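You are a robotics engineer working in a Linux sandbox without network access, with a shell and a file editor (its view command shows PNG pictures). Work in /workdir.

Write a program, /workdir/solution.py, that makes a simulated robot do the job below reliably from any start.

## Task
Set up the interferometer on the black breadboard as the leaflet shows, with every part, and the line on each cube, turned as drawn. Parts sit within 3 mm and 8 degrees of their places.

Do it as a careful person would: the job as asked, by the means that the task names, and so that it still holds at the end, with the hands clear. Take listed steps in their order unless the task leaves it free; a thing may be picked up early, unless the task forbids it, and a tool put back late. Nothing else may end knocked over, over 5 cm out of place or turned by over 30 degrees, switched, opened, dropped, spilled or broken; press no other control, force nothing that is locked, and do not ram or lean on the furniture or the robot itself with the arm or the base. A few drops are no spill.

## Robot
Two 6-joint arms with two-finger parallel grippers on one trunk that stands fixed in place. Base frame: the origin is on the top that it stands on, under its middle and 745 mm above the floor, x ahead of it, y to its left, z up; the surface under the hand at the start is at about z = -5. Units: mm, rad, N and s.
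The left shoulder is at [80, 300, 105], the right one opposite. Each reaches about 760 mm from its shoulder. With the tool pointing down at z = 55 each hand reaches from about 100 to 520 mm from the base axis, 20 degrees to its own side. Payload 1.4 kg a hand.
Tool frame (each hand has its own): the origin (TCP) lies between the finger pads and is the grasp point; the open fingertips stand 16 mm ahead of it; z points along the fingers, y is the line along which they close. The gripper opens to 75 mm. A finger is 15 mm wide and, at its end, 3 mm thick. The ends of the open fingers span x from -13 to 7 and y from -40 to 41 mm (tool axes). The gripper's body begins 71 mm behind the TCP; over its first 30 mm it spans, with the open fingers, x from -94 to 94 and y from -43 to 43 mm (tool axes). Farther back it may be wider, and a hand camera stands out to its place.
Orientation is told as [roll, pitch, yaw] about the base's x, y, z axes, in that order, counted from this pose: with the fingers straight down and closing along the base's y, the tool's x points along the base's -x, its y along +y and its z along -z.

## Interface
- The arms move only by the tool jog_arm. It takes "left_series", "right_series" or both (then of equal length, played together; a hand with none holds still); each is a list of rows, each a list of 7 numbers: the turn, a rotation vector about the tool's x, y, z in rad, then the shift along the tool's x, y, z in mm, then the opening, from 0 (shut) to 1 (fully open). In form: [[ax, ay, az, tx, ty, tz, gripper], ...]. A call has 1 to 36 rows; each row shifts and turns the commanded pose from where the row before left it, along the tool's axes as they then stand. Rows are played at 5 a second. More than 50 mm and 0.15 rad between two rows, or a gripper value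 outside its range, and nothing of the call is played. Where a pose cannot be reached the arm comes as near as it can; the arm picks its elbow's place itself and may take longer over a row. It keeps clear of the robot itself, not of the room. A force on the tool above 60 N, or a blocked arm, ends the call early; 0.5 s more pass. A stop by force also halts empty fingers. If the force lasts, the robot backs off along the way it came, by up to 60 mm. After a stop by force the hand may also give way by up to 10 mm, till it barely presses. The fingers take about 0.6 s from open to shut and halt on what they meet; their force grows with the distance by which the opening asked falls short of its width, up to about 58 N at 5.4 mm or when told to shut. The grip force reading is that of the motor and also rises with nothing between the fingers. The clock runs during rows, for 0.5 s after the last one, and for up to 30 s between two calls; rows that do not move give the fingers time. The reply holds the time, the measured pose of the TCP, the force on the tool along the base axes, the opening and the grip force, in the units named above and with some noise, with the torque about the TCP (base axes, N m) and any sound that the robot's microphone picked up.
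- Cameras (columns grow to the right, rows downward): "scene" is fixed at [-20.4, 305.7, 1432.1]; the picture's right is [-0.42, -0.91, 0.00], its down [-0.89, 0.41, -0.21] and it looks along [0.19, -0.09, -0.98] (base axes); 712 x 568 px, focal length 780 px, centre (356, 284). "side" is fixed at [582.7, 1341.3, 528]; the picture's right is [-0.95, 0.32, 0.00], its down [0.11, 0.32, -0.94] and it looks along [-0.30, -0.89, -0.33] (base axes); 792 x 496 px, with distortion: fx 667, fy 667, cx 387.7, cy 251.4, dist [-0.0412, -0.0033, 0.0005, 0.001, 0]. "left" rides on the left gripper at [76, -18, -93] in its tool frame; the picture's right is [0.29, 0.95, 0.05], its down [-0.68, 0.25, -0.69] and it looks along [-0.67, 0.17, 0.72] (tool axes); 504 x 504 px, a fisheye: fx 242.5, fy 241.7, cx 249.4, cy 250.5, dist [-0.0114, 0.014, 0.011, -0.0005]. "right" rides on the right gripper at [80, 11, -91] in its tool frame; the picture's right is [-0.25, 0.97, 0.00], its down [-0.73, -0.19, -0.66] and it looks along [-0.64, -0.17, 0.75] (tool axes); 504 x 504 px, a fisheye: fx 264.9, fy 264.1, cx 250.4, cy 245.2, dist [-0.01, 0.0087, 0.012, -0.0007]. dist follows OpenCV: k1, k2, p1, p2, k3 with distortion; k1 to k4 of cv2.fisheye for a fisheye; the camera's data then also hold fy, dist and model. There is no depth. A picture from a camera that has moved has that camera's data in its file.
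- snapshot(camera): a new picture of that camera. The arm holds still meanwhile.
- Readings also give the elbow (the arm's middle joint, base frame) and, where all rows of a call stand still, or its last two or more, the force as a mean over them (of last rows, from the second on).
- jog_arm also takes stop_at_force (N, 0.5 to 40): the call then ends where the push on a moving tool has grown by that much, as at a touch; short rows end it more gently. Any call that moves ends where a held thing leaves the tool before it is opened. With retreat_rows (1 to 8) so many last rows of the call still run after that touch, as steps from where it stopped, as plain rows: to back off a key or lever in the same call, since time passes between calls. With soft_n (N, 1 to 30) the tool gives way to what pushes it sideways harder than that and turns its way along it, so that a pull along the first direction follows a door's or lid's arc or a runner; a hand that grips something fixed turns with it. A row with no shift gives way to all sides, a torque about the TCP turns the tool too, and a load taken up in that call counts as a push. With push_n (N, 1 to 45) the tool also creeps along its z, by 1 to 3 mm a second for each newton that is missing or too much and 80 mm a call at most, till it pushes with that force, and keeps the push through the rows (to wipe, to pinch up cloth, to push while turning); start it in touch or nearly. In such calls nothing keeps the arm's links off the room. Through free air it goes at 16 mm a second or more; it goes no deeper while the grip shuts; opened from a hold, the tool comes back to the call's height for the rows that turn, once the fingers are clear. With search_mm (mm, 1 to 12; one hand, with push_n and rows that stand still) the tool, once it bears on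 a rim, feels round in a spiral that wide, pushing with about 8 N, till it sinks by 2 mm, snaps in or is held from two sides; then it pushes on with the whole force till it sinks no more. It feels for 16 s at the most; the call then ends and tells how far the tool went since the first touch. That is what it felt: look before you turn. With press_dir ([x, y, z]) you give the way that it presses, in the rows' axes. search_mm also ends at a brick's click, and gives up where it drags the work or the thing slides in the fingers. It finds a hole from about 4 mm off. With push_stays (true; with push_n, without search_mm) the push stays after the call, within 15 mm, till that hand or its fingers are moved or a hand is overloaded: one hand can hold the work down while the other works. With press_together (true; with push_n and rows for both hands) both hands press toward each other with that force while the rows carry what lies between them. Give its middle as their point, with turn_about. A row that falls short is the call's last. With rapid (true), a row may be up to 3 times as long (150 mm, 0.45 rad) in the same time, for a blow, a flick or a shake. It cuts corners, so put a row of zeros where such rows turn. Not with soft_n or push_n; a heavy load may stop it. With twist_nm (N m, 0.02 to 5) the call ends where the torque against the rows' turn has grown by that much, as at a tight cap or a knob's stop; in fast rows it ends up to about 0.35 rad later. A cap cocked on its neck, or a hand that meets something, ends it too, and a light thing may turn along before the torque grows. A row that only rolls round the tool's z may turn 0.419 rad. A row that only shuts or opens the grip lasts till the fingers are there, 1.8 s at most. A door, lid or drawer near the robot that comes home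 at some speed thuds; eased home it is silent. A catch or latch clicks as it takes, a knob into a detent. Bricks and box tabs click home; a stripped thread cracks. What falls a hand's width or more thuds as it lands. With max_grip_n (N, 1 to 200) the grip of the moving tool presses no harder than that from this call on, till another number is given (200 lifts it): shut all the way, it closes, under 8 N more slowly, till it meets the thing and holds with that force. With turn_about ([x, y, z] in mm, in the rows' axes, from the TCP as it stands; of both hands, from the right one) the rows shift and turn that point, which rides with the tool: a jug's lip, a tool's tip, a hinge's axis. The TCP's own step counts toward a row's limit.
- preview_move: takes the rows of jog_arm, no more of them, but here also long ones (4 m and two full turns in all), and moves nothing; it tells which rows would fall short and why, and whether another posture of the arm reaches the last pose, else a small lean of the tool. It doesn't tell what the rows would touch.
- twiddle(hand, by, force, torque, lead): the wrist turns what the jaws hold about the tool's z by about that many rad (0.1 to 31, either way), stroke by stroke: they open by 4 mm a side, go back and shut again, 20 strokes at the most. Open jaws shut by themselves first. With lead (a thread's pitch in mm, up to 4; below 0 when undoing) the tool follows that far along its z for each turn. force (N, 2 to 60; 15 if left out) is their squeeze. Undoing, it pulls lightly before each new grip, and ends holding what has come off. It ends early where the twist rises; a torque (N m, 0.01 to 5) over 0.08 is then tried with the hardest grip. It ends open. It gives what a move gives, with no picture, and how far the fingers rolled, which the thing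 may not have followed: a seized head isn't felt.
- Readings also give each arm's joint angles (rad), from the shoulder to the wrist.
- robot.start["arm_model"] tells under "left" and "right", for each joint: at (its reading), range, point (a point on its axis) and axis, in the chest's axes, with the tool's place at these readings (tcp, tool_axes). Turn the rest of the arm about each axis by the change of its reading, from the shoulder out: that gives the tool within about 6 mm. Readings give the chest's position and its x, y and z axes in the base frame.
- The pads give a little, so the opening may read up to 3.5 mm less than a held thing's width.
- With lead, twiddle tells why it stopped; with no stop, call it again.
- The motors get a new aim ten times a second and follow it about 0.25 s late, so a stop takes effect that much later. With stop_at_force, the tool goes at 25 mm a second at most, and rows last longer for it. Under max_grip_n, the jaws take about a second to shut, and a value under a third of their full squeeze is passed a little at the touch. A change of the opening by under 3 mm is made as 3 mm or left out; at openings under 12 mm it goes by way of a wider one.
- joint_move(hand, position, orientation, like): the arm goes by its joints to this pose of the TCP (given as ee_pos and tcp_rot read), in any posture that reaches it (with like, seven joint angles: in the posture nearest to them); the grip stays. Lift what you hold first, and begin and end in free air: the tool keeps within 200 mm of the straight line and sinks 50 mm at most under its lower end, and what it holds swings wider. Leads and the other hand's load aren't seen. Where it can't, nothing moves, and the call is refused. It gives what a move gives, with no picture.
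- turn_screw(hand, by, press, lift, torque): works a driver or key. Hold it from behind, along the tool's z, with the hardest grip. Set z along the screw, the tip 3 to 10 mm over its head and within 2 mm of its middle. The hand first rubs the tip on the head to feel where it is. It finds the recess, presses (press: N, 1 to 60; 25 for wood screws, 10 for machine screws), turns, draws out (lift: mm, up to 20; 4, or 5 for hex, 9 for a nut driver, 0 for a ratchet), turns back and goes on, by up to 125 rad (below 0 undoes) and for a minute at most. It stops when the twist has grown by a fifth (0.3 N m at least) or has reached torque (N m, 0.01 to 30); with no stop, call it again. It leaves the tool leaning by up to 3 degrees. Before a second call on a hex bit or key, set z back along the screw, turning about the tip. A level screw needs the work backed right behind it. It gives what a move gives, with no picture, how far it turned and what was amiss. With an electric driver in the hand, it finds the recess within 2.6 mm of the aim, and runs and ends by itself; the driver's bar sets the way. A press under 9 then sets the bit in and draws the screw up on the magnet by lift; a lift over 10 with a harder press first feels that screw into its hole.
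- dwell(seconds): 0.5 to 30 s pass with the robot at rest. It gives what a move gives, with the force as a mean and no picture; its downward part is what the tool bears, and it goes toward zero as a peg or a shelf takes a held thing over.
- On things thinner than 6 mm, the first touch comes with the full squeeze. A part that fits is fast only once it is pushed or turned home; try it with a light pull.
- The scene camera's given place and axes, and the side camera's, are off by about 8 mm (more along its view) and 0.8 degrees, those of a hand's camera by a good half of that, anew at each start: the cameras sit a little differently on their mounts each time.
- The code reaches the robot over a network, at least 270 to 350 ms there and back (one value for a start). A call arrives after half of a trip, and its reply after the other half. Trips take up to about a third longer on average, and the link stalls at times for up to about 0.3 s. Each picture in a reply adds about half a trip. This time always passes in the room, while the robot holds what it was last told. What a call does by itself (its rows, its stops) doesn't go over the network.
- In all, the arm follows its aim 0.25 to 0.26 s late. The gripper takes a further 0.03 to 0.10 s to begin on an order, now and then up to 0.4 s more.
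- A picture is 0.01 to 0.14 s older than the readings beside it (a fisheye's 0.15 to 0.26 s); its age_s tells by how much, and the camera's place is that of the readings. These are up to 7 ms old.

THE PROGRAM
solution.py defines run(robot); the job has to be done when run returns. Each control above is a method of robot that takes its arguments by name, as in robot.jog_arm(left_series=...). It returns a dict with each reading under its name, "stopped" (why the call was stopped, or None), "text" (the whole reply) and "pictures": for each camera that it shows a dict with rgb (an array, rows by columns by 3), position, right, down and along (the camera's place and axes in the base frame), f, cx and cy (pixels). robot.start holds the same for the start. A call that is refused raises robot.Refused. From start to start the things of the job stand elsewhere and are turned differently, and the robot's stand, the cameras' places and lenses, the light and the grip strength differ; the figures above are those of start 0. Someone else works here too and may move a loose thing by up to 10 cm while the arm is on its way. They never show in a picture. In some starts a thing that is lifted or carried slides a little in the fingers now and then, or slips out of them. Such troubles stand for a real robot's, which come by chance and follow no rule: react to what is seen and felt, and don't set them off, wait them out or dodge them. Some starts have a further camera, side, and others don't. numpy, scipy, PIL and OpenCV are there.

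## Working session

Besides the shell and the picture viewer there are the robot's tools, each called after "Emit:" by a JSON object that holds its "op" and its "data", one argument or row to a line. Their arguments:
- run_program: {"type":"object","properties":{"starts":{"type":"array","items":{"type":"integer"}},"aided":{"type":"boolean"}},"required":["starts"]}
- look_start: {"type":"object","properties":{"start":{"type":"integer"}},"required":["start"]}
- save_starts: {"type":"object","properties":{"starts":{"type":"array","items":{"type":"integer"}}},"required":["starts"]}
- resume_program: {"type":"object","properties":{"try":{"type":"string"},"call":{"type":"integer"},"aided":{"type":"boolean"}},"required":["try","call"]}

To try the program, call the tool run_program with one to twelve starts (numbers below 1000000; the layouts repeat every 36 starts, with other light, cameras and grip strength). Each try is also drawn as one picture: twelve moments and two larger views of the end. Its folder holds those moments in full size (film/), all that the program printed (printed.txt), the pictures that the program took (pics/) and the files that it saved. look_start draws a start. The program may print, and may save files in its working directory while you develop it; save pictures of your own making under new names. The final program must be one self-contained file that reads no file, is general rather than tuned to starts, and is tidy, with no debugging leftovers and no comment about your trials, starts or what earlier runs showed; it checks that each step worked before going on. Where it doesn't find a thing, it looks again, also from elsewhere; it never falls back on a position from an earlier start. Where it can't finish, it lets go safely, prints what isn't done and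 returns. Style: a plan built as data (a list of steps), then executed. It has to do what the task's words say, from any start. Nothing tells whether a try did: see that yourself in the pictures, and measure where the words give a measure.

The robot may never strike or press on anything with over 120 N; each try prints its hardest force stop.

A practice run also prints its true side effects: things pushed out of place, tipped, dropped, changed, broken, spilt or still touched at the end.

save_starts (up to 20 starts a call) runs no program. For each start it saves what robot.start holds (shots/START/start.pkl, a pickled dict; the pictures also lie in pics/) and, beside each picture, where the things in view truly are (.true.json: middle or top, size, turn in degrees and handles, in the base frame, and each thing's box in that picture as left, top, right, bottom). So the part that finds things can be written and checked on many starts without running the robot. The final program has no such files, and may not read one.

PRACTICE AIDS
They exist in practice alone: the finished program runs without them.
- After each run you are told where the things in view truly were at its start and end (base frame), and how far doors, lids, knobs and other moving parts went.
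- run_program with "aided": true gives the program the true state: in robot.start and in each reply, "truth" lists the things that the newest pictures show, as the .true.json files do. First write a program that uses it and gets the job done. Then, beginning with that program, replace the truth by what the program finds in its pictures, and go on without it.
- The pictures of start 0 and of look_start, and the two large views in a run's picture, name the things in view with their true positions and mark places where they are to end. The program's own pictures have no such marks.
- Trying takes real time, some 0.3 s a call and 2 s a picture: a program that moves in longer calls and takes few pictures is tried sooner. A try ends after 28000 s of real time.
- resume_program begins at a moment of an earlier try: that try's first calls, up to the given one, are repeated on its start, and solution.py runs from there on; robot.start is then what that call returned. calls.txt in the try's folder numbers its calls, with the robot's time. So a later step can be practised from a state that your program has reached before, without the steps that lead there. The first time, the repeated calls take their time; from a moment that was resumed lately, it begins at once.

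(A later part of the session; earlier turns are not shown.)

```bash
cd /workdir; cat > tab.py <<'E'
import json,glob,pickle,os,collections
import numpy as np
S=sorted(int(s) for s in os.listdir('shots'))
def truth(s):
    T={}
    for f in glob.glob(f'shots/{s}/pics/*.true.json'):
        for t in json.load(open(f))['things']:
            T[(t['name'],tuple(t.get('centre',t.get('top',[]))))]=t
    return list(T.values())
if __name__=='__main__':
  by=collections.defaultdict(list)
  for s in S:
    for t in truth(s): by[t['name']].append((s,t))
  for n,l in by.items():
    c=np.array([t['centre'] for s,t in l]); z=np.array([t['size'] for s,t in l])
    print(n,len(l),c.min(0),c.max(0),'size',z.min(0),z.max(0),set(t['tilt'] for s,t in l), set(k for s,t in l for k in t)-{'name','centre','size','yaw','tilt','foot_top_z','box'})
  for s in S:
    d=pickle.load(open(f'shots/{s}/start.pkl','rb'))
    T=truth(s)
    print(s,d['left_ee_pos'],d['left_tcp_rot'],d['right_ee_pos'],d['right_tcp_rot'],d['left_opening'],'side' in d['pictures'],min(t['foot_top_z'][0] for t in T), d['chest position'])
E
python3 tab.py
```

```text
diode laser 38 [ 105. -503.   30.] [505. 536.  46.] size [52. 24. 79.] [60. 28. 91.] {0} set()
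expander lens 37 [  67. -510.   32.] [609. 538.  47.] size [33. 12. 81.] [39. 14. 94.] {0} set()
cube platform 76 [  -2. -483.   20.] [630. 691.  34.] size [32. 32. 59.] [37. 37. 68.] {0} set()
steering mirror 76 [ -42. -467.   32.] [584. 556.  47.] size [33. 26. 81.] [39. 31. 94.] {0} set()
phase plate holder 38 [  70. -557.   19.] [528. 640.  33.] size [42. 14. 56.] [48. 16. 65.] {0} set()
fringe screen 38 [264.  65.  38.] [406. 754.  55.] size [44. 12. 87.] [ 51.  14. 101.] {0} set()
beam trap 38 [  94. -328.   21.] [572. 882.  45.] size [27. 30. 78.] [31. 34. 91.] {0, 58} set()
beam splitter cube 76 [  25. -589.    3.] [557. 209.  14.] size [23. 23. 23.] [27. 27. 27.] {0} set()
phase plate 38 [ 202. -534.   17.] [666. 460.  30.] size [33.  6. 43.] [39.  6. 49.] {0} set()
objective cell 26 [ 343. -647.    0.] [ 476. -267.    9.] size [25. 25. 18.] [25. 25. 18.] {0} set()
phase plate stand 27 [ 202. -534.   -2.] [537. 349.   8.] size [48. 37. 15.] [56. 43. 17.] {0} set()
target cell 15 [ 259. -680.    0.] [ 397. -259.    9.] size [25. 25. 18.] [25. 25. 18.] {0} set()
post stand 48 [ 230. -446.    4.] [406. 438.  24.] size [ 46. 216.  26.] [ 54. 317.  30.] {0, 90, 180} set()
leaflet 6 [ 571. -204.  117.] [678. -98. 133.] size [393. 180. 248.] [432. 198. 273.] {0} set()
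cage rod 27 [ 268. -774.   55.] [ 441. -140.   73.] size [  6.   6. 118.] [  6.   6. 139.] {0, 2} set()
lamp puck 2 [ 217. -677.   10.] [ 262. -600.   16.] size [25. 25. 28.] [25. 25. 32.] {0} set()
head plate 1 [ 434. -366.    2.] [ 434. -366.    2.] size [53. 53. 18.] [53. 53. 18.] {0} set()
cage plate 1 [ 324. -336.   -1.] [ 324. -336.   -1.] size [51. 51. 12.] [51. 51. 12.] {0} set()
0 [397.0, 294.1, 115.2] [-0.014, 0.012, 0.0] [397.0, -294.8, 120.5] [0.012, 0.028, -0.004] 75.1 True -5.0 [0.1, -0.1, 104.9]
2 [397.6, 294.8, 115.8] [-0.01, 0.007, 0.002] [399.3, -295.1, 120.5] [0.009, 0.017, -0.003] 75.0 True -9.0 [-0.0, 0.1, 105.0]
3 [398.0, 294.7, 115.6] [-0.012, 0.009, 0.002] [398.2, -294.2, 120.2] [0.012, 0.021, -0.004] 75.0 True -4.0 [-0.1, -0.0, 105.2]
4 [397.8, 294.3, 111.4] [-0.012, 0.009, 0.002] [400.6, -294.6, 120.7] [0.01, 0.009, 0.0] 75.0 True -8.0 [0.1, 0.0, 105.0]
5 [396.7, 294.7, 116.1] [-0.009, 0.014, 0.002] [398.4, -294.7, 121.2] [0.011, 0.021, 0.0] 75.1 True -1.0 [0.0, -0.1, 105.1]
6 [198.6, 524.5, 114.9] [0.005, 0.005, 0.005] [398.2, -293.8, 120.3] [0.012, 0.023, 0.0] 74.9 True -6.0 [0.1, 0.2, 105.1]
7 [254.1, 483.7, 119.2] [0.004, 0.003, 0.007] [305.6, -295.2, 125.3] [0.011, 0.016, -0.002] 75.0 True -3.0 [-0.1, -0.1, 104.9]
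8 [397.6, 294.3, 115.2] [-0.01, 0.009, 0.002] [398.0, -294.1, 119.5] [0.012, 0.023, -0.001] 74.9 True -14.0 [-0.1, 0.0, 104.9]
9 [399.0, 294.7, 108.2] [-0.011, 0.004, 0.004] [398.6, -294.2, 119.1] [0.012, 0.019, -0.002] 75.0 True -9.0 [-0.1, 0.1, 105.0]
10 [397.8, 295.0, 111.1] [-0.01, 0.009, 0.003] [397.0, -295.0, 124.9] [0.009, 0.016, -0.003] 74.9 True -8.0 [0.1, -0.1, 104.8]
11 [392.1, 294.3, 123.7] [-0.01, 0.033, 0.002] [394.1, -294.1, 125.6] [0.012, 0.033, -0.002] 75.1 True -5.0 [0.1, 0.1, 105.1]
12 [397.2, 294.3, 128.2] [-0.014, 0.014, 0.004] [398.6, -293.9, 125.2] [0.014, 0.005, -0.002] 75.0 True -3.0 [0.1, -0.0, 105.2]
13 [396.0, 294.6, 124.0] [-0.011, 0.017, 0.004] [395.8, -294.1, 126.4] [0.014, 0.037, -0.003] 74.9 True -6.0 [0.1, -0.0, 105.0]
14 [397.2, 294.4, 118.2] [-0.011, 0.01, 0.002] [399.3, -294.1, 123.6] [0.01, 0.003, -0.004] 75.0 True -5.0 [-0.1, 0.0, 104.9]
15 [398.4, 294.1, 108.2] [-0.013, 0.005, -0.002] [399.0, -295.1, 123.5] [0.009, 0.005, -0.004] 75.0 True -9.0 [0.0, 0.2, 105.2]
16 [398.3, 293.6, 110.0] [-0.014, 0.007, 0.002] [396.9, -294.8, 127.1] [0.011, 0.031, 0.0] 75.0 True 0.0 [0.1, -0.0, 105.0]
17 [398.3, 294.5, 115.9] [-0.01, 0.005, 0.002] [397.9, -295.4, 129.2] [0.01, 0.023, -0.002] 74.9 True -5.0 [0.1, -0.0, 104.7]
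18 [395.1, 294.6, 124.6] [-0.011, 0.019, 0.0] [398.4, -294.6, 123.9] [0.012, 0.007, -0.004] 75.0 True -6.0 [-0.0, 0.1, 104.8]
19 [395.7, 294.1, 120.5] [-0.012, 0.018, 0.003] [398.7, -294.8, 120.2] [0.009, 0.019, -0.005] 75.0 True -4.0 [0.0, -0.1, 105.0]
20 [392.4, 294.2, 116.3] [-0.011, 0.033, 0.002] [398.1, -294.4, 120.3] [0.014, 0.021, 0.002] 75.1 True -1.0 [-0.1, 0.1, 105.1]
21 [397.5, 294.1, 115.4] [-0.012, 0.011, 0.001] [397.3, -295.1, 120.1] [0.009, 0.026, -0.004] 75.0 True -1.0 [-0.0, -0.0, 105.0]
22 [398.4, 294.4, 115.7] [-0.011, 0.007, 0.0] [397.6, -294.8, 120.9] [0.012, 0.027, -0.004] 75.0 True -7.0 [-0.1, -0.1, 105.1]
23 [397.4, 294.7, 111.6] [-0.011, 0.011, -0.002] [400.2, -295.0, 119.0] [0.01, 0.014, -0.005] 74.9 True 0.0 [0.0, 0.0, 104.9]
24 [397.0, 294.6, 115.6] [-0.012, 0.013, 0.0] [399.4, -294.5, 120.4] [0.01, 0.018, 0.0] 75.1 True -6.0 [-0.1, -0.1, 105.1]
25 [399.3, 295.0, 117.5] [-0.007, 0.002, 0.002] [189.8, -629.4, 117.7] [-0.011, 0.0, -0.004] 75.0 True -4.0 [-0.1, 0.0, 105.0]
26 [396.7, 294.6, 115.5] [-0.012, 0.014, 0.0] [397.8, -294.5, 120.2] [0.01, 0.024, -0.002] 75.0 True -7.0 [-0.0, 0.2, 105.0]
27 [398.7, 294.6, 107.2] [-0.011, 0.005, 0.004] [397.5, -294.3, 120.7] [0.012, 0.027, -0.002] 75.0 True -7.0 [0.0, -0.1, 105.1]
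28 [397.6, 294.7, 122.9] [-0.012, 0.009, 0.001] [397.8, -294.5, 120.3] [0.012, 0.028, 0.0] 75.0 True -1.0 [0.0, 0.2, 105.1]
29 [398.3, 294.2, 113.1] [-0.012, 0.007, 0.002] [400.5, -295.1, 119.6] [0.009, 0.012, -0.004] 74.9 True -8.0 [0.1, -0.1, 105.0]
30 [397.8, 295.2, 114.9] [-0.009, 0.007, 0.004] [398.1, -294.7, 119.8] [0.012, 0.023, -0.003] 75.1 True -8.0 [-0.1, -0.1, 104.8]
31 [397.4, 294.1, 115.6] [-0.014, 0.007, 0.002] [397.7, -294.4, 120.1] [0.01, 0.026, -0.003] 75.0 True -4.0 [-0.1, 0.0, 105.0]
32 [396.0, 294.2, 115.6] [-0.014, 0.017, 0.002] [397.2, -294.6, 120.3] [0.014, 0.028, 0.003] 75.0 True -8.0 [-0.0, 0.2, 105.0]
33 [397.8, 294.4, 115.2] [-0.009, 0.009, 0.002] [187.6, -630.1, 117.5] [-0.012, 0.012, -0.005] 75.0 True 0.0 [-0.1, -0.1, 104.8]
34 [398.2, 294.2, 125.9] [-0.012, 0.007, 0.0] [397.1, -294.8, 125.9] [0.009, 0.039, 0.0] 75.1 True -9.0 [-0.0, 0.0, 105.0]
35 [398.9, 294.3, 113.1] [-0.011, 0.005, 0.0] [398.8, -294.8, 119.7] [0.01, 0.019, 0.0] 75.0 True -1.0 [0.2, -0.1, 105.1]
36 [396.6, 293.8, 115.2] [-0.014, 0.014, 0.0] [397.1, -294.6, 120.4] [0.012, 0.028, -0.004] 75.1 True -5.0 [-0.0, 0.0, 104.9]
38 [397.6, 294.9, 115.8] [-0.01, 0.007, 0.002] [399.3, -295.1, 120.5] [0.009, 0.017, -0.004] 75.0 True -9.0 [0.1, -0.1, 104.8]
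39 [397.7, 294.6, 115.9] [-0.012, 0.009, 0.002] [398.6, -294.4, 120.2] [0.012, 0.021, -0.004] 74.9 True -4.0 [0.2, 0.0, 105.1]
```

Emit:
{"op": "look_start", "data": {
  "start": 4
}}

```text
t: 0.0
left_ee_pos: [397.8, 294.3, 111.4]
left_tcp_rot: [-0.012, 0.009, 0.002]
left_contact_force: [0.0, 0.1, 0.0]
left_wrist_torque: [-0.02, -0.01, 0.03]
left_opening: 75.0
left_grip_force: 0.1
left_joint angles: [0.009, 0.436, 0.0, 1.347, 1.367, 1.559, 0.012]
left_elbow: [191.9, 299.1, 344.2]
right_ee_pos: [400.6, -294.6, 120.7]
right_tcp_rot: [0.01, 0.009, 0.0]
right_contact_force: [0.0, -0.7, 0.3]
right_wrist_torque: [-0.03, -0.04, -0.01]
right_opening: 75.0
right_grip_force: 0.0
right_joint angles: [0.01, 0.45, 0.0, 1.29, 1.41, 1.56, 0.01]
right_elbow: [194.9, -299.1, 342.9]
chest position: [0.1, 0.0, 105.0]
chest axes: [[1.0, 0.0, 0.0], [0.0, 1.0, 0.0], [0.0, 0.0, 1.0]]
pictures: runs/003_start4/pics/000_scene.png, runs/003_start4/pics/000_right.png, runs/003_start4/pics/000_left.png, runs/003_start4/pics/000_side.png
```

View /workdir/runs/003_start4/pics/000_scene.png

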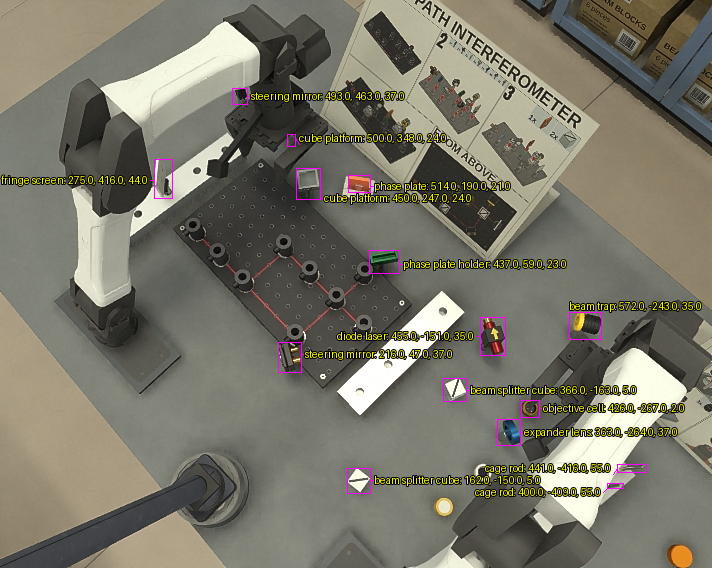

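```bash
cd /workdir; python3 -c "
from tab import *
sh={'diode laser':'las','expander lens':'len','cube platform':'pf','steering mirror':'mi','phase plate holder':'ho','fringe screen':'scr','beam trap':'tr','beam splitter cube':'cu','phase plate':'pl','post stand':'PS','leaflet':'LF'}
for s in S[:35]:
    T=truth(s)
    print(s,' '.join(f\"{sh[t['name']]}({t['centre'][0]:.0f},{t['centre'][1]:.0f}){'T%d'%t['tilt'] if t['tilt'] else ''}\" for t in T if t['name'] in sh), [t['size'][2] for t in T if t['name']=='fringe screen'])
"
python3 -c "
import cv2
i=cv2.imread('/workdir/shots/4/pics/000_scene.png')[0:270,320:610]
cv2.imwrite('/workdir/v/a.png',cv2.resize(i,None,fx=4,fy=4,interpolation=cv2.INTER_CUBIC))"
```

```text
0 las(268,536) len(470,130) pf(497,-151) pf(284,-136) mi(167,180) mi(306,-189) ho(492,46) scr(388,422) tr(453,194) cu(487,-21) cu(78,-156) pl(474,304) PS(388,422) [90.0]
2 las(303,365) len(134,-418) pf(466,-313) pf(495,-399) mi(441,30) mi(177,-175) ho(102,157) scr(361,176) tr(187,-5) cu(369,-342) cu(131,-97) pl(373,-233) PS(361,176) PS(230,-255) [88.0]
3 las(419,-4) len(181,-510) pf(269,-483) pf(165,-52) mi(480,-403) mi(412,-147) ho(70,-68) scr(308,92) tr(383,218) cu(472,-323) cu(342,-506) pl(452,-207) PS(319,-414)T90 PS(309,92) LF(635,-155) [99.0]
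4 las(455,-151) len(363,-264) pf(500,348) pf(450,247) mi(216,47) mi(493,463) ho(437,59) scr(275,416) tr(572,-243) cu(366,-163) cu(162,-150) pl(514,190) [95.0]
5 las(505,30) len(97,-131) pf(493,358) pf(484,-380) mi(332,262) mi(228,-396) ho(148,135) scr(379,191) tr(94,115) cu(191,-143) cu(478,-120) pl(537,-290) PS(330,-285) PS(379,191) [87.0]
6 las(207,20) len(169,347) pf(477,114) pf(474,-17) mi(584,410) mi(150,116) ho(355,567) scr(403,447) tr(421,383) cu(522,-116) cu(140,-116) pl(291,-174) [89.0]
7 las(105,60) len(377,42) pf(559,419) pf(286,-121) mi(428,441) mi(32,442) ho(147,-139) scr(325,508) tr(523,503) cu(142,21) cu(136,119) pl(386,-103) [91.0]
8 las(423,-372) len(440,8) pf(257,389) pf(402,119) mi(262,-292) mi(286,-237) ho(491,351) scr(334,272) tr(431,238)T58 cu(407,-256) cu(25,-103) pl(360,-315) PS(334,272) PS(404,-184) [92.0]
9 las(398,211) len(418,6) pf(347,-139) pf(591,-215) mi(144,16) mi(371,377) ho(177,201) scr(288,294) tr(114,-108) cu(382,-357) cu(461,-103) pl(313,-291) PS(288,294) PS(329,-206) [88.0]
10 las(413,-12) len(566,363) pf(421,428) pf(11,-92) mi(163,91) mi(523,-222) ho(126,190) scr(352,326) tr(459,114) cu(202,-213) cu(301,-363) pl(307,-257) PS(352,326) PS(307,-161)T180 [99.0]
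11 las(495,124) len(67,-98) pf(335,252) pf(446,12) mi(27,144) mi(-2,-106) ho(245,-497) scr(318,135) tr(405,-328) cu(220,-451) cu(369,-262) pl(430,-402) PS(279,-311)T90 PS(318,135) LF(571,-155) [92.0]
12 las(451,-355) len(73,-423) pf(165,-57) pf(439,-2) mi(67,-98) mi(202,-201) ho(165,-557) scr(378,65) tr(503,-134) cu(431,-527) cu(518,-370) pl(362,-534) PS(365,-446)T90 PS(378,65) LF(646,-204) [99.0]
13 las(450,-168) len(122,-49) pf(390,279) pf(405,487) mi(429,153) mi(171,-140) ho(140,460) scr(351,420) tr(411,342) cu(288,-128) cu(350,-253) pl(372,-187) [87.0]
14 las(400,319) len(91,102) pf(127,449) pf(341,69) mi(101,522) mi(1,410) ho(398,599) scr(316,754) tr(136,582) cu(473,170) cu(415,44) pl(374,139) PS(295,201) [98.0]
15 las(464,-62) len(250,-473) pf(251,324) pf(466,310) mi(114,-3) mi(501,-131) ho(80,120) scr(326,191) tr(490,31) cu(513,-302) cu(328,-384) pl(482,-377) PS(337,-304)T90 PS(326,191) [91.0]
16 las(424,-38) len(423,-264) pf(135,108) pf(405,-128) mi(-9,-388) mi(428,-320) ho(180,48) scr(365,169) tr(258,250) cu(114,-144) cu(459,-156) pl(202,-418) PS(365,169) PS(259,-308)T90 LF(614,-98) [92.0]
17 las(469,468) len(444,110) pf(337,476) pf(474,-134) mi(162,-163) mi(204,171) ho(268,-104) scr(382,338) tr(124,409) cu(341,-216) cu(465,-74) pl(315,-286) PS(382,338) PS(321,-158) [93.0]
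18 las(260,-302) len(372,257) pf(108,180) pf(287,398) mi(-42,154) mi(400,103) ho(424,-323) scr(272,327) tr(380,-85) cu(392,29) cu(406,-35) pl(345,-262) PS(272,327) [97.0]
19 las(161,121) len(165,49) pf(497,329) pf(536,-114) mi(483,251) mi(233,311) ho(411,-194) scr(383,396) tr(477,520) cu(271,-216) cu(181,-161) pl(518,168) PS(383,396) [94.0]
20 las(434,137) len(219,366) pf(216,-165) pf(451,-18) mi(357,-459) mi(342,-195) ho(204,119) scr(330,270) tr(166,-37) cu(157,-164) cu(346,-314) pl(425,-366) PS(330,270) PS(341,-256)T180 [93.0]
21 las(248,342) len(149,202) pf(304,-170) pf(72,101) mi(334,-285) mi(273,-257) ho(229,536) scr(264,428) tr(382,93) cu(86,-15) cu(354,-177) pl(391,253) [89.0]
22 las(470,493) len(249,-30) pf(520,-90) pf(199,252) mi(449,191) mi(455,274) ho(355,-159) scr(334,376) tr(400,-211) cu(179,79) cu(187,-51) pl(484,-192) [88.0]
23 las(463,78) len(249,538) pf(423,258) pf(254,-136) mi(453,341) mi(516,464) ho(465,-160) scr(316,444) tr(171,-124) cu(328,-228) cu(285,-187) pl(365,-171) [100.0]
24 las(454,64) len(472,310) pf(238,-351) pf(327,325) mi(469,-41) mi(170,76) ho(435,-172) scr(360,240) tr(149,-171) cu(518,-270) cu(516,-90) pl(388,-354) PS(360,240) PS(332,-247) [101.0]
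25 las(258,-448) len(389,-445) pf(264,261) pf(153,-176) mi(87,-108) mi(461,-145) ho(430,264) scr(271,161) tr(413,123) cu(471,-482) cu(351,-545) pl(455,-405) PS(271,161) [95.0]
26 las(207,247) len(292,-61) pf(446,207) pf(191,98) mi(495,-164) mi(215,402) ho(438,2) scr(392,438) tr(366,-64) cu(372,-181) cu(142,-152) pl(323,-247) PS(392,438) [99.0]
27 las(338,196) len(432,481) pf(42,691) pf(280,309) mi(471,556) mi(383,100) ho(70,640) scr(365,737) tr(318,882) cu(146,209) cu(220,98) pl(421,349) PS(382,273) [89.0]
28 las(465,-327) len(245,-240) pf(455,-6) pf(262,327) mi(294,-438) mi(243,-406) ho(179,168) scr(385,232) tr(179,110) cu(93,24) cu(83,-50) pl(380,-380) PS(385,232) PS(312,-290) [95.0]
29 las(132,-96) len(278,-444) pf(421,-43) pf(438,-210) mi(101,103) mi(450,-111) ho(473,-494) scr(318,221) tr(186,-148) cu(186,-487) cu(350,-410) pl(460,-416) PS(335,-336) PS(318,221) [89.0]
30 las(445,-22) len(609,-411) pf(221,194) pf(519,-264) mi(510,-28) mi(236,-467) ho(144,-453) scr(266,71) tr(428,197) cu(557,-205) cu(242,-226) pl(340,-522) PS(394,-399) PS(266,71) LF(678,-118) [87.0]
31 las(122,175) len(341,529) pf(231,183) pf(232,330) mi(74,-137) mi(399,-47) ho(382,-185) scr(363,399) tr(445,-230) cu(120,-4) cu(462,-27) pl(319,-182) PS(363,399) [90.0]
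32 las(474,201) pf(399,-201) pf(335,-40) mi(281,-158) mi(134,-24) ho(528,298) scr(406,389) tr(475,255) cu(474,-148) cu(482,42) pl(666,460) PS(406,389) [90.0]
33 las(327,-503) len(193,-224) pf(409,191) pf(103,97) mi(443,-137) mi(466,-262) ho(423,-79) scr(325,110) tr(297,69) cu(337,-589) cu(553,-401) pl(408,-476) [101.0]
34 las(463,173) len(185,91) pf(227,-214) pf(-2,-98) mi(538,158) mi(455,80) ho(399,361) scr(356,449) tr(423,-241) cu(505,-14) cu(299,-187) pl(361,-239) [95.0]
35 las(204,12) len(414,311) pf(159,160) pf(630,233) mi(207,-53) mi(452,37) ho(106,-29) scr(369,236) tr(509,-239) cu(470,-152) cu(185,-437) pl(427,-406) PS(369,236) PS(335,-275) [99.0]
```

View /workdir/v/a.png

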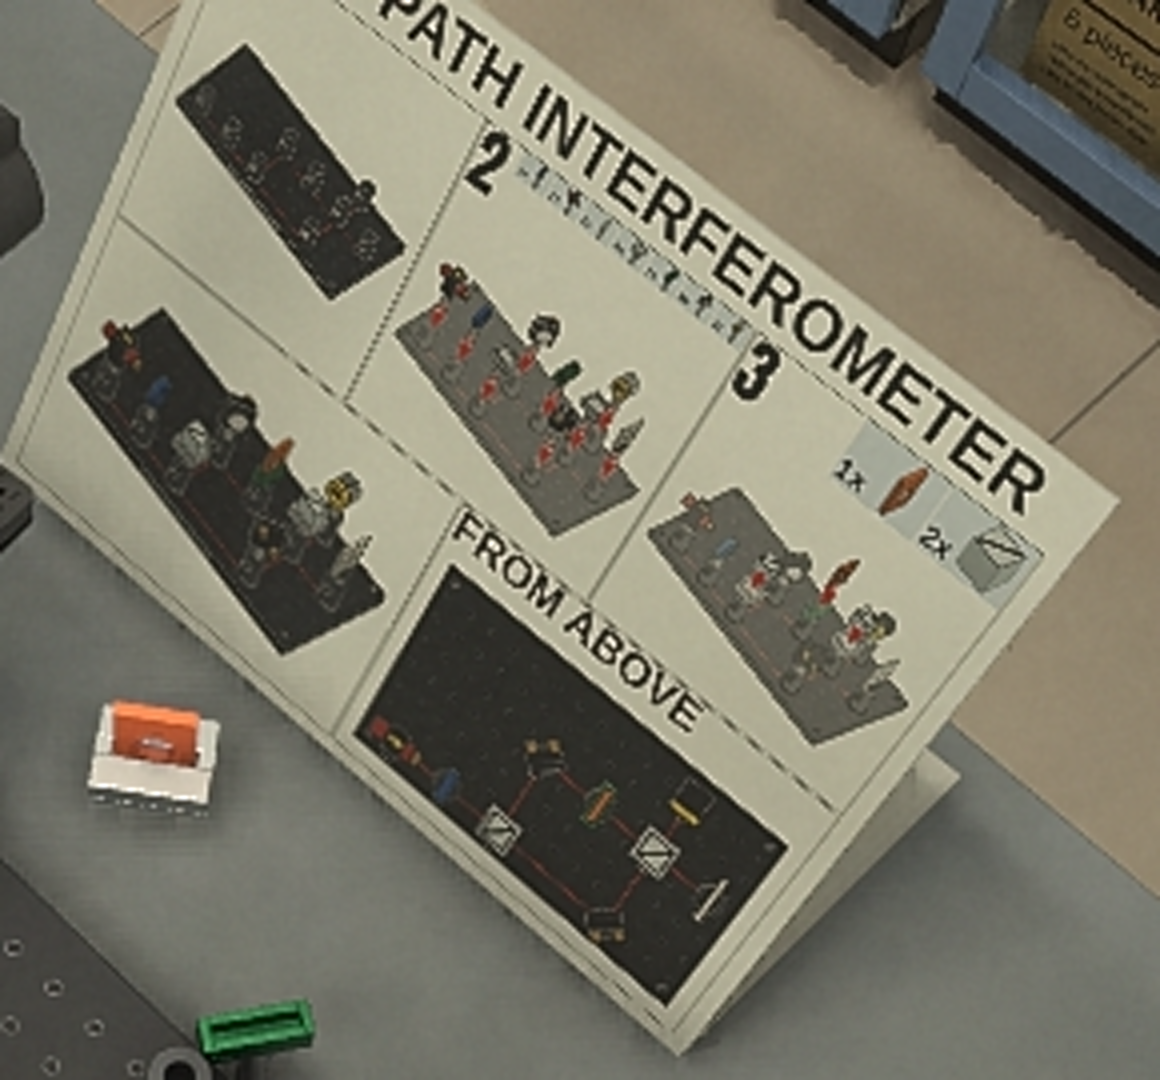

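```bash
cd /workdir
cat > kin.py <<'E'
import numpy as np
from scipy.spatial.transform import Rotation as Rot
DOWN=np.diag([-1.,1,-1])
def rot(v): return Rot.from_rotvec(v).as_matrix()
def pose(R,p):
    T=np.eye(4);T[:3,:3]=R;T[:3,3]=p;return T
def read_pose(r,h):
    return pose(Rot.from_euler('xyz',r[h+'_tcp_rot']).as_matrix()@DOWN,r[h+'_ee_pos'])
def rpy(T): return Rot.from_matrix(T[:3,:3]@DOWN).as_euler('xyz')
def fk(m,q,chest=(0,0,105)):
    T=pose(np.eye(3),chest)
    for i in range(7):
        a=np.array(m['axis'][i]);p=np.array(m['point'][i])
        R=rot(a*(q[i]-m['at'][i]));T=T@pose(R,p-R@p)
    return T@pose(np.array(m['tool_axes']).T,m['tcp'])
E
python3 -c "
from kin import *
import pickle
np.set_printoptions(precision=3,suppress=True)
for s in (0,6,25):
  d=pickle.load(open(f'shots/{s}/start.pkl','rb'))
  for h in ('left','right'):
    m=d['arm_model'][h]
    print(np.abs(fk(m,d[h+'_joint angles'])-read_pose(d,h)).max(0))
    # zero posture
    q=[0,0,0,np.pi/2,0,np.pi/2,0]
    T=np.eye(4)
    for i in range(7):
        a=np.array(m['axis'][i]);p=np.array(m['point'][i])
        if s==0 or s==6: print(i,T[:3,:3]@p+T[:3,3],T[:3,:3]@a)
        R=rot(a*(q[i]-m['at'][i]));T=T@pose(R,p-R@p)
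    if s==0:print(fk(m,q,(0,0,0)))
"
cat > solution.py <<'E'
import numpy as np, pickle, time
from scipy.spatial.transform import Rotation as Rot
def run(robot):
    log=[]
    def rec(n,**k):
        t=time.time()
        try: r=getattr(robot,n)(**k)
        except robot.Refused as e:
            print(n,k,'REFUSED',e); return None
        print('>>',n,k,round(time.time()-t,2),list(r.get('pictures',{}).keys()) if r.get('pictures') else None)
        log.append((n,k,r)); return r
    print([a for a in dir(robot)])
    r=rec('jog_arm',left_series=[[0,0,0,0,0,-30,1]]*3,right_series=[[0,0,0,0,0,-30,1]]*3); print(r['text']); print(r.keys())
    for i in range(3):
        r=rec('jog_arm',left_series=[[0,0,0,0,0,0,1]]); print(r['left_ee_pos'],r['left_tcp_rot'],r['t'])
    for i in range(6):
        r=rec('jog_arm',left_series=[[0,0,0,0,0,2,1]]); print(r['left_ee_pos'],r['left_tcp_rot'],r['left_contact_force'],r['t'])
    r=rec('snapshot',camera='left'); print(r['text']); print(r.keys())
    r=rec('preview_move',left_series=[[0,0,0,-200,0,0,1]]); print(r['text']); print(r.keys())
    for p,o in (([450,120,200],[0,-0.9,-0.3]),([480,100,160],[0,-0.9,-0.2]),([480,200,230],[0,-1.1,-0.1]),([500,80,240],[0,-1.1,-0.2]),([470,280,170],[0,-1.0,0])):
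        r=rec('joint_move',hand='left',position=p,orientation=o)
        if r: print(r['text'])
        rec('snapshot',camera='left')
    rec('snapshot',camera='scene')
    pickle.dump(log,open('log.pkl','wb'))
E
```

```text
[0.002 0.    0.002 0.515]
0 [ 60.  300.  -40.9] [ 0.  0. -1.]
1 [ 80.001 300.002  -0.   ] [-0.  1.  0.]
2 [ 80.001 300.002   0.   ] [0. 0. 0.]
3 [ 80.008 299.935 264.077] [-0.  1. -0.]
4 [324.922 299.984 324.039] [-0.  1.  0.]
5 [398.914 299.975 363.607] [-0. -0.  1.]
6 [434.235 299.953 324.066] [-1. -0. -0.]
[[  0.     -0.      1.    565.235]
 [  0.      1.      0.    300.046]
 [ -1.      0.      0.    280.085]
 [  0.      0.      0.      1.   ]]
[0.001 0.001 0.001 0.453]
0 [  60.  -300.   -40.9] [0. 0. 1.]
1 [  80.001 -299.957    0.   ] [-0.  1.  0.]
2 [  80.001 -299.957    0.   ] [0. 0. 0.]
3 [  79.911 -299.973  264.047] [-0.  1. -0.]
4 [ 324.972 -299.95   323.997] [-0.  1.  0.]
5 [ 398.897 -299.941  363.481] [ 0. -0. -1.]
6 [ 434.219 -299.957  323.955] [1. 0. 0.]
[[   0.      -0.       1.     565.214]
 [  -0.       1.       0.    -300.005]
 [  -1.      -0.       0.     280.013]
 [   0.       0.       0.       1.   ]]
[0.001 0.001 0.001 0.465]
0 [ 60.  300.  -40.9] [ 0.  0. -1.]
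1 [ 79.961 299.951   0.   ] [-0.  1.  0.]
2 [ 79.961 299.951   0.   ] [0. 0. 0.]
3 [ 79.992 299.918 263.989] [-0.  1. -0.]
4 [324.996 300.026 324.042] [-0.  1. -0.]
5 [398.988 300.048 363.493] [-0. -0.  1.]
6 [434.297 299.99  324.014] [-1.  0. -0.]
[0.001 0.001 0.001 0.511]
0 [  60.  -300.   -40.9] [0. 0. 1.]
1 [  80.001 -300.006    0.   ] [0. 1. 0.]
2 [  80.001 -300.006    0.   ] [0. 0. 0.]
3 [  80.009 -299.99   264.002] [ 0.  1. -0.]
4 [ 324.979 -299.981  324.018] [ 0.  1. -0.]
5 [ 398.984 -299.974  363.543] [-0. -0. -1.]
6 [ 434.31  -300.023  324.051] [ 1. -0. -0.]
[0.001 0.    0.001 0.187]
[0.001 0.001 0.001 0.302]
```

Emit:
{"op": "run_program", "data": {
  "starts": [0],
  "aided": true
}}

```text
start 0: the program ran to its end; ended at 21 s after 23 calls; force stops 0; side effects: none; picture: runs/004_start0/film.png
truly, at the start (base frame, mm): diode laser middle [268.0, 536.0, 36.0], turned 94.0 degrees; expander lens middle [470.0, 130.0, 37.0], turned -161.0 degrees; cube platform middle [497.0, -151.0, 26.0], turned 132.0 degrees; cube platform middle [284.0, -136.0, 26.0], turned -161.0 degrees; steering mirror middle [167.0, 180.0, 37.0], turned 60.0 degrees; steering mirror middle [306.0, -189.0, 37.0], turned -80.0 degrees; phase plate holder middle [492.0, 46.0, 25.0], turned -45.0 degrees; fringe screen middle [388.0, 422.0, 44.0], turned 23.0 degrees; beam trap middle [453.0, 194.0, 36.0], turned 28.0 degrees; beam splitter cube middle [487.0, -21.0, 7.0], turned 43.0 degrees; beam splitter cube middle [78.0, -156.0, 7.0], turned -151.0 degrees; phase plate middle [474.0, 304.0, 22.0], turned -128.0 degrees; objective cell middle [400.0, -350.0, 4.0], turned -133.0 degrees; phase plate stand middle [474.0, 304.0, 3.0], turned 52.0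 degrees; target cell middle [313.0, -263.0, 4.0], turned -77.0 degrees; post stand middle [388.0, 422.0, 9.0], turned -83.0 degrees
truly, at the end (base frame, mm): diode laser middle [268.0, 536.0, 36.0], turned 94.0 degrees; expander lens middle [470.0, 130.0, 37.0], turned -161.0 degrees; cube platform middle [497.0, -151.0, 26.0], turned 132.0 degrees; cube platform middle [284.0, -136.0, 26.0], turned -161.0 degrees; steering mirror middle [167.0, 180.0, 37.0], turned 60.0 degrees; steering mirror middle [306.0, -189.0, 37.0], turned -80.0 degrees; phase plate holder middle [492.0, 46.0, 25.0], turned -45.0 degrees; fringe screen middle [388.0, 422.0, 44.0], turned 23.0 degrees; beam trap middle [453.0, 194.0, 36.0], turned 28.0 degrees; beam splitter cube middle [487.0, -21.0, 7.0], turned 43.0 degrees; beam splitter cube middle [78.0, -156.0, 7.0], turned -151.0 degrees; phase plate middle [474.0, 304.0, 22.0], turned -128.0 degrees; objective cell middle [400.0, -350.0, 4.0], turned -133.0 degrees; target cell middle [313.0, -263.0, 4.0], turned -77.0 degrees; phase plate stand middle [474.0, 304.0, 3.0], turned 52.0 degrees; cage rod middle [316.0, -461.0, 61.0], turned -113.0 degrees
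-1.1, -0.1]} 0.7 None
t: 16.3
left_ee_pos: [481.3, 200.0, 231.8]
left_tcp_rot: [0.002, -1.101, -0.094]
left_contact_force: [2.0, -0.8, 1.7]
left_wrist_torque: [0.05, -0.05, 0.09]
left_opening: 75.1
left_grip_force: 0.0
left_joint angles: [0.291, -0.119, 0.0, 1.876, 0.29, 1.747, 0.091]
left_elbow: [48.9, 303.0, 367.0]
right_ee_pos: [397.0, -294.5, 146.8]
right_tcp_rot: [0.012, 0.019, -0.004]
right_contact_force: [-5.0, 0.8, -2.3]
right_wrist_torque: [-0.03, -0.02, 0.02]
right_opening: 75.1
right_grip_force: 0.0
right_joint angles: [0.009, 0.461, 0.0, 1.171, 1.529, 1.559, 0.012]
right_elbow: [196.9, -299.0, 341.8]
chest position: [0.1, -0.1, 104.9]
chest axes: [[1.0, 0.0, 0.0], [0.0, 1.0, 0.0], [0.0, 0.0, 1.0]]
>> snapshot {'camera': 'left'} 1.06 ['left']
>> joint_move {'hand': 'left', 'position': [500, 80, 240], 'orientation': [0, -1.1, -0.2]} 0.66 None
t: 18.1
left_ee_pos: [498.1, 81.4, 241.3]
left_tcp_rot: [0.002, -1.108, -0.213]
left_contact_force: [-3.7, 2.8, -2.5]
left_wrist_torque: [-0.01, -0.03, -0.07]
left_opening: 75.1
left_grip_force: 0.0
left_joint angles: [0.55, 0.112, 0.0, 1.611, 0.335, 1.873, 0.155]
left_elbow: [101.9, 273.8, 367.0]
right_ee_pos: [397.0, -294.6, 146.8]
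right_tcp_rot: [0.012, 0.019, -0.004]
right_contact_force: [-4.6, -0.3, -2.2]
right_wrist_torque: [0.04, -0.08, -0.02]
right_opening: 75.1
right_grip_force: 0.0
right_joint angles: [0.009, 0.461, 0.0, 1.171, 1.529, 1.559, 0.012]
right_elbow: [196.9, -299.0, 341.8]
chest position: [0.1, -0.1, 104.9]
chest axes: [[1.0, 0.0, 0.0], [0.0, 1.0, 0.0], [0.0, 0.0, 1.0]]
>> snapshot {'camera': 'left'} 0.81 ['left']
>> joint_move {'hand': 'left', 'position': [470, 280, 170], 'orientation': [0, -1.0, 0]} 0.75 None
t: 20.0
left_ee_pos: [471.1, 279.0, 169.5]
left_tcp_rot: [0.0, -0.991, 0.005]
left_contact_force: [1.7, -1.0, 0.3]
left_wrist_torque: [-0.01, 0.0, 0.09]
left_opening: 75.1
left_grip_force: 0.1
left_joint angles: [0.073, -0.136, 0.0, 2.061, 0.225, 1.635, 0.044]
left_elbow: [44.0, 300.8, 366.9]
right_ee_pos: [397.0, -294.5, 146.9]
right_tcp_rot: [0.012, 0.019, -0.004]
right_contact_force: [-5.2, -0.1, -2.2]
right_wrist_torque: [0.0, -0.02, 0.0]
right_opening: 75.1
right_grip_force: 0.0
right_joint angles: [0.009, 0.461, 0.0, 1.171, 1.529, 1.559, 0.012]
right_elbow: [197.0, -298.9, 341.1]
chest position: [0.1, -0.1, 104.9]
chest axes: [[1.0, 0.0001, 0.0], [-0.0001, 1.0, 0.0], [0.0, 0.0, 1.0]]
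>> snapshot {'camera': 'left'} 0.83 ['left']
>> snapshot {'camera': 'scene'} 0.76 ['scene']
```

```bash
cd /workdir; ls -R runs/004_start0 | head -60; cut -c1-900 runs/004_start0/printed.txt | head -110; cat runs/004_start0/calls.txt | head -30
```

```text
runs/004_start0:
calls.txt
film
film.png
log.pkl
pics
printed.txt
solution.py

runs/004_start0/film:
00_0s.png
01_0s.png
02_5s.png
03_5s.png
04_11s.png
05_11s.png
06_16s.png
07_16s.png
08_21s.png
09_21s.png
10_21s.png
11_21s.png

runs/004_start0/pics:
000_left.json
000_left.png
000_right.json
000_right.png
000_scene.json
000_scene.png
000_side.json
000_side.png
013_left.json
013_left.png
016_left.json
016_left.png
018_left.json
018_left.png
021_left.json
021_left.png
023_left.json
023_left.png
025_left.json
025_left.png
026_scene.json
026_scene.png
['Refused', '__class__', '__copy__', '__deepcopy__', '__delattr__', '__dict__', '__dir__', '__doc__', '__eq__', '__firstlineno__', '__format__', '__ge__', '__getattr__', '__getattribute__', '__getstate__', '__gt__', '__hash__', '__init__', '__init_subclass__', '__le__', '__lt__', '__module__', '__ne__', '__new__', '__reduce__', '__reduce_ex__', '__repr__', '__setattr__', '__sizeof__', '__static_attributes__', '__str__', '__subclasshook__', '__weakref__', '_answer', '_n', 'start']
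>> jog_arm {'left_series': [[0, 0, 0, 0, 0, -30, 1], [0, 0, 0, 0, 0, -30, 1], [0, 0, 0, 0, 0, -30, 1]], 'right_series': [[0, 0, 0, 0, 0, -30, 1], [0, 0, 0, 0, 0, -30, 1], [0, 0, 0, 0, 0, -30, 1]]} 0.5 None
t: 1.0
left_ee_pos: [396.5, 294.0, 146.4]
left_tcp_rot: [-0.014, 0.002, 0.0]
left_contact_force: [-3.9, -0.7, -1.7]
left_wrist_torque: [0.01, -0.03, -0.03]
left_opening: 75.1
left_grip_force: 0.0
left_joint angles: [0.009, 0.44, 0.0, 1.201, 1.503, 1.557, 0.01]
left_elbow: [193.0, 298.9, 344.0]
right_ee_pos: [396.7, -294.9, 147.0]
right_tcp_rot: [0.012, 0.021, -0.004]
right_contact_force: [-5.5, 0.7, -4.4]
right_wrist_torque: [0.02, -0.09, -0.04]
right_opening: 75.1
right_grip_force: 0.0
right_joint angles: [0.007, 0.461, 0.0, 1.171, 1.531, 1.559, 0.01]
right_elbow: [196.9, -299.0, 341.8]
right hand out of reach, approached as far as the arm can: row 1 (row 1: joint 4 at its end (1 is at the shoulder); short by 5.0 mm and 0.0 rad)
left joints allow a turn about the tool's z of: [2.094, -2.094]
right joints allow a turn about the tool's z of: [2.094, -2.094]
chest position: [0.1, -0.1, 104.9]
chest axes: [[1.0, 0.0, 0.0], [0.0, 1.0, 0.0], [0.0, 0.0, 1.0]]
dict_keys(['stopped', 'text', 't', 'left_ee_pos', 'left_tcp_rot', 'left_contact_force', 'left_wrist_torque', 'left_opening', 'left_grip_force', 'left_joint angles', 'left_elbow', 'right_ee_pos', 'right_tcp_rot', 'right_contact_force', 'right_wrist_torque', 'right_opening', 'right_grip_force', 'right_joint angles', 'right_elbow', 'right hand out of reach, approached as far as the arm can', "left joints allow a turn about the tool's z of", "right joints allow a turn about the tool's z of", 'chest position', 'chest axes', 'truth', 'pictures'])
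>> jog_arm {'left_series': [[0, 0, 0, 0, 0, 0, 1]]} 0.46 None
[396.4, 293.7, 146.4] [-0.014, 0.002, 0.0] 2.0
>> jog_arm {'left_series': [[0, 0, 0, 0, 0, 0, 1]]} 0.46 None
[396.4, 293.7, 146.4] [-0.014, 0.002, 0.0] 3.1
>> jog_arm {'left_series': [[0, 0, 0, 0, 0, 0, 1]]} 0.48 None
[396.4, 293.7, 146.4] [-0.014, 0.002, 0.0] 4.1
>> jog_arm {'left_series': [[0, 0, 0, 0, 0, 2, 1]]} 0.5 None
[396.9, 293.7, 146.2] [-0.014, 0.0, 0.0] [-1.3, 0.5, -0.2] 5.2
>> jog_arm {'left_series': [[0, 0, 0, 0, 0, 2, 1]]} 0.65 None
[397.0, 293.9, 145.9] [-0.014, 0.0, 0.0] [-0.4, 0.0, 0.9] 6.2
>> jog_arm {'left_series': [[0, 0, 0, 0, 0, 2, 1]]} 0.48 None
[396.3, 294.1, 144.1] [-0.014, 0.005, 0.002] [3.4, -0.5, 2.8] 7.3
>> jog_arm {'left_series': [[0, 0, 0, 0, 0, 2, 1]]} 0.55 None
[395.9, 293.7, 141.5] [-0.014, 0.008, 0.0] [1.4, 0.7, 2.3] 8.6
>> jog_arm {'left_series': [[0, 0, 0, 0, 0, 2, 1]]} 0.48 None
[396.6, 294.0, 139.5] [-0.014, 0.007, 0.0] [1.1, 0.4, 2.0] 9.6
>> jog_arm {'left_series': [[0, 0, 0, 0, 0, 2, 1]]} 0.47 None
[396.4, 293.3, 136.7] [-0.014, 0.008, 0.0] [0.8, 0.2, 1.9] 10.7
>> snapshot {'camera': 'left'} 1.09 ['left']
taken
dict_keys(['stopped', 'text', 'taken', 'truth', 'pictures'])
>> preview_move {'left_series': [[0, 0, 0, -200, 0, 0, 1]]} 0.27 None
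left hand would fall short: row 1 (row 1: joint 4 at its end (1 is at the shoulder); short by 168.0 mm and 0.0 rad; no clear posture reaches the last pose from here; it does with the tool turned by [0.0, -0.524, 0.0] rad about the base axes)
dict_keys(['stopped', 'text', 'left hand would fall short', 'truth', 'pictures'])
>> joint_move {'hand': 'left', 'position': [450, 120, 200], 'orientation': [0, -0.9, -0.3]} 0.78 None
t: 12.9
left_ee_pos: [452.2, 118.4, 201.7]
left_tcp_rot: [-0.007, -0.899, -0.309]
left_contact_force: [-0.9, 0.4, -1.1]
left_wrist_torque: [0.01, -0.02, -0.03]
left_opening: 75.1
left_grip_force: 0.1
left_joint angles: [0.469, 0.003, 0.0, 1.742, 0.503, 1.689, 0.099]
left_elbow: [77.9, 291.0, 368.9]
right_ee_pos: [397.0, -294.7, 146.9]
right_tcp_rot: [0.012, 0.019, -0.004]
right_contact_force: [-2.7, -0.6, -0.7]
right_wrist_torque: [0.01, -0.09, 0.01]
right_opening: 75.1
right_grip_force: 0.1
right_joint angles: [0.007, 0.461, 0.0, 1.171, 1.529, 1.559, 0.012]
right_elbow: [196.9, -299.0, 341.8]
chest position: [0.1, -0.1, 104.9]
chest axes: [[1.0, 0.0, 0.0], [0.0, 1.0, 0.0], [0.0, 0.0, 1.0]]
>> snapshot {'camera': 'left'} 1.0 ['left']
>> joint_move {'hand': 'left', 'position': [480, 100, 160], 'orientation': [0, -0.9, -0.2]} 0.67 None
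t: 14.6
left_ee_pos: [477.9, 102.2, 162.8]
left_tcp_rot: [-0.004, -0.897, -0.204]
left_contact_force: [-3.4, 2.6, -0.9]
left_wrist_torque: [-0.02, -0.03, -0.08]
left_opening: 75.1
left_grip_force: 0.1
left_joint angles: [0.508, 0.134, 0.0, 1.749, 0.384, 1.805, 0.194]
left_elbow: [107.9, 272.9, 367.2]
right_ee_pos: [397.0, -294.7, 146.8]
right_tcp_rot: [0.012, 0.019, -0.004]
right_contact_force: [-3.6, 0.4, -2.2]
right_wrist_torque: [0.01, -0.03, 0.02]
right_opening: 75.1
right_grip_force: 0.1
right_joint angles: [0.007, 0.461, 0.0, 1.171, 1.529, 1.559, 0.012]
right_elbow: [196.9, -299.0, 341.8]
chest position: [0.1, -0.1, 104.9]
chest axes: [[1.0, 0.0, 0.0], [0.0, 1.0, 0.0], [0.0, 0.0, 1.0]]
>> snapshot {'camera': 'left'} 0.9 ['left']
>> joint_move {'hand': 'left', 'position': [480, 200, 230], 'orientation': [0, -1.1, -0.1]} 0.7 None
t: 16.3
left_ee_pos: [481.3, 200.0, 231.8]
left_tcp_rot: [0.002, -1.101, -0.094]
left_contact_force: [2.0, -0.8, 1.7]
left_wrist_torque: [0.05, -0.05, 0.09]
left_opening: 75.1
left_grip_force: 0.0
left_joint angles: [0.291, -0.119, 0.0, 1.876, 0.29, 1.747, 0.091]
left_elbow: [48.9, 303.0, 367.0]
right_ee_pos: [397.0, -294.5, 146.8]
right_tcp_rot: [0.012, 0.019, -0.004]
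right_contact_force: [-5.0, 0.8, -2.3]
right_wrist_torque: [-0.03, -0.02, 0.02]
right_opening: 75.1
right_grip_force: 0.0
right_joint angles: [0.009, 0.461, 0.0, 1.171, 1.529, 1.559, 0.012]
right_elbow: [196.9, -299.0, 341.8]
chest position: [0.1, -0.1, 104.9]
1 1.0 s jog_arm
2 2.0 s jog_arm
3 3.1 s jog_arm
4 4.1 s jog_arm
5 5.2 s jog_arm
6 6.2 s jog_arm
7 7.3 s jog_arm
8 8.6 s jog_arm
9 9.6 s jog_arm
10 10.7 s jog_arm
11 11.0 s snapshot
12 11.5 s preview_move
13 12.9 s joint_move
14 13.3 s snapshot
15 14.6 s joint_move
16 14.9 s snapshot
17 16.3 s joint_move
18 16.7 s snapshot
19 18.1 s joint_move
20 18.4 s snapshot
21 20.0 s joint_move
22 20.3 s snapshot
23 20.9 s snapshot
```

View /workdir/runs/004_start0/film.png

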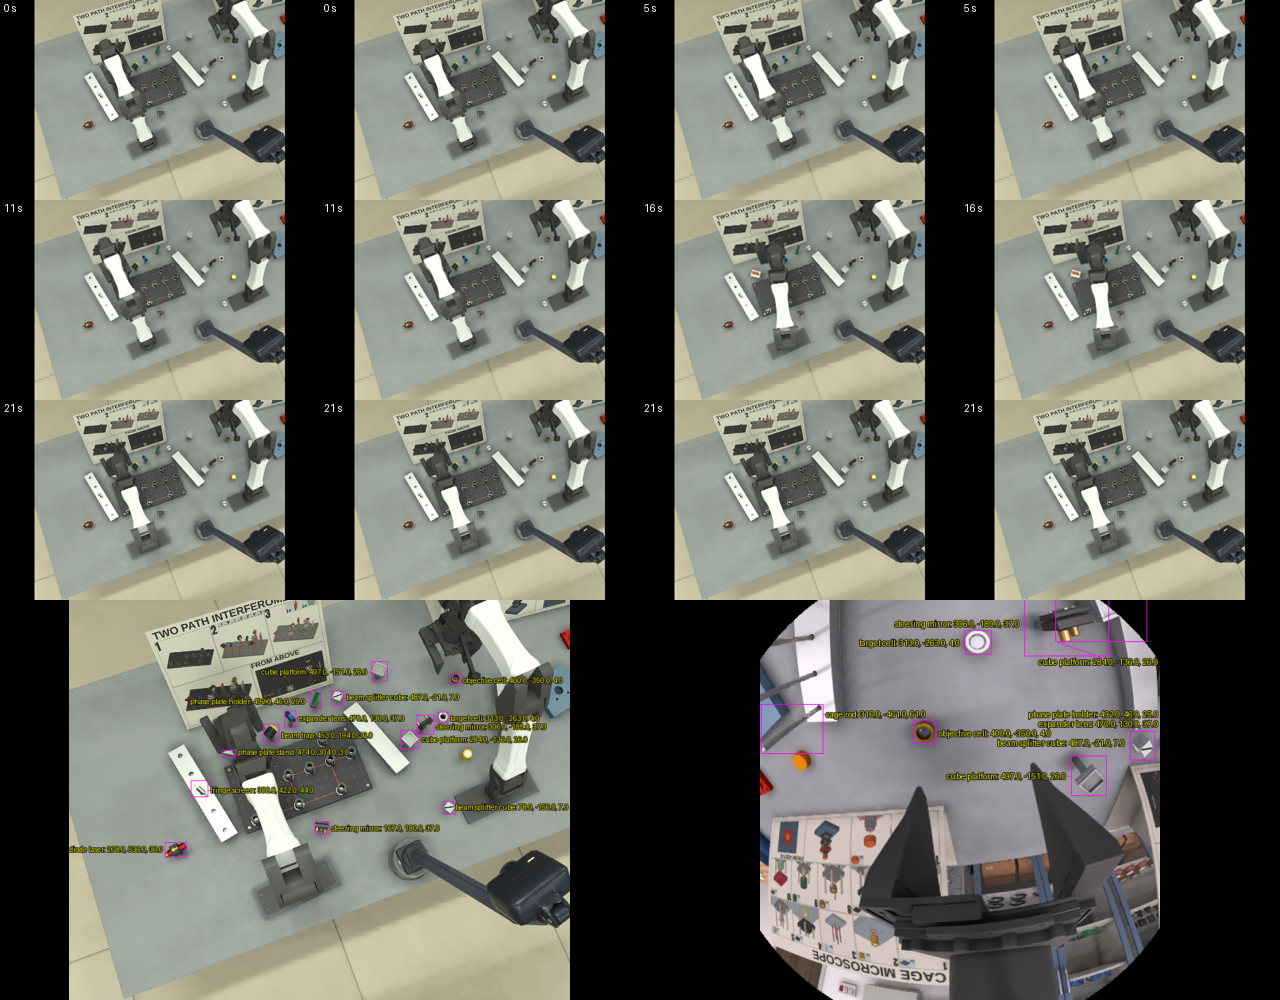

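```bash
cd /workdir; python3 -c "
import cv2,numpy as np
im=[cv2.resize(cv2.imread(f'runs/004_start0/pics/{n}_left.png')[::-1,::-1],None,fx=2,fy=2,interpolation=cv2.INTER_CUBIC) for n in ('018','021','023','025')]
cv2.imwrite('v/a.png',np.vstack([np.hstack(im[:2])[200:],np.hstack(im[2:])[200:]]))"
```

```text
(no output)
```

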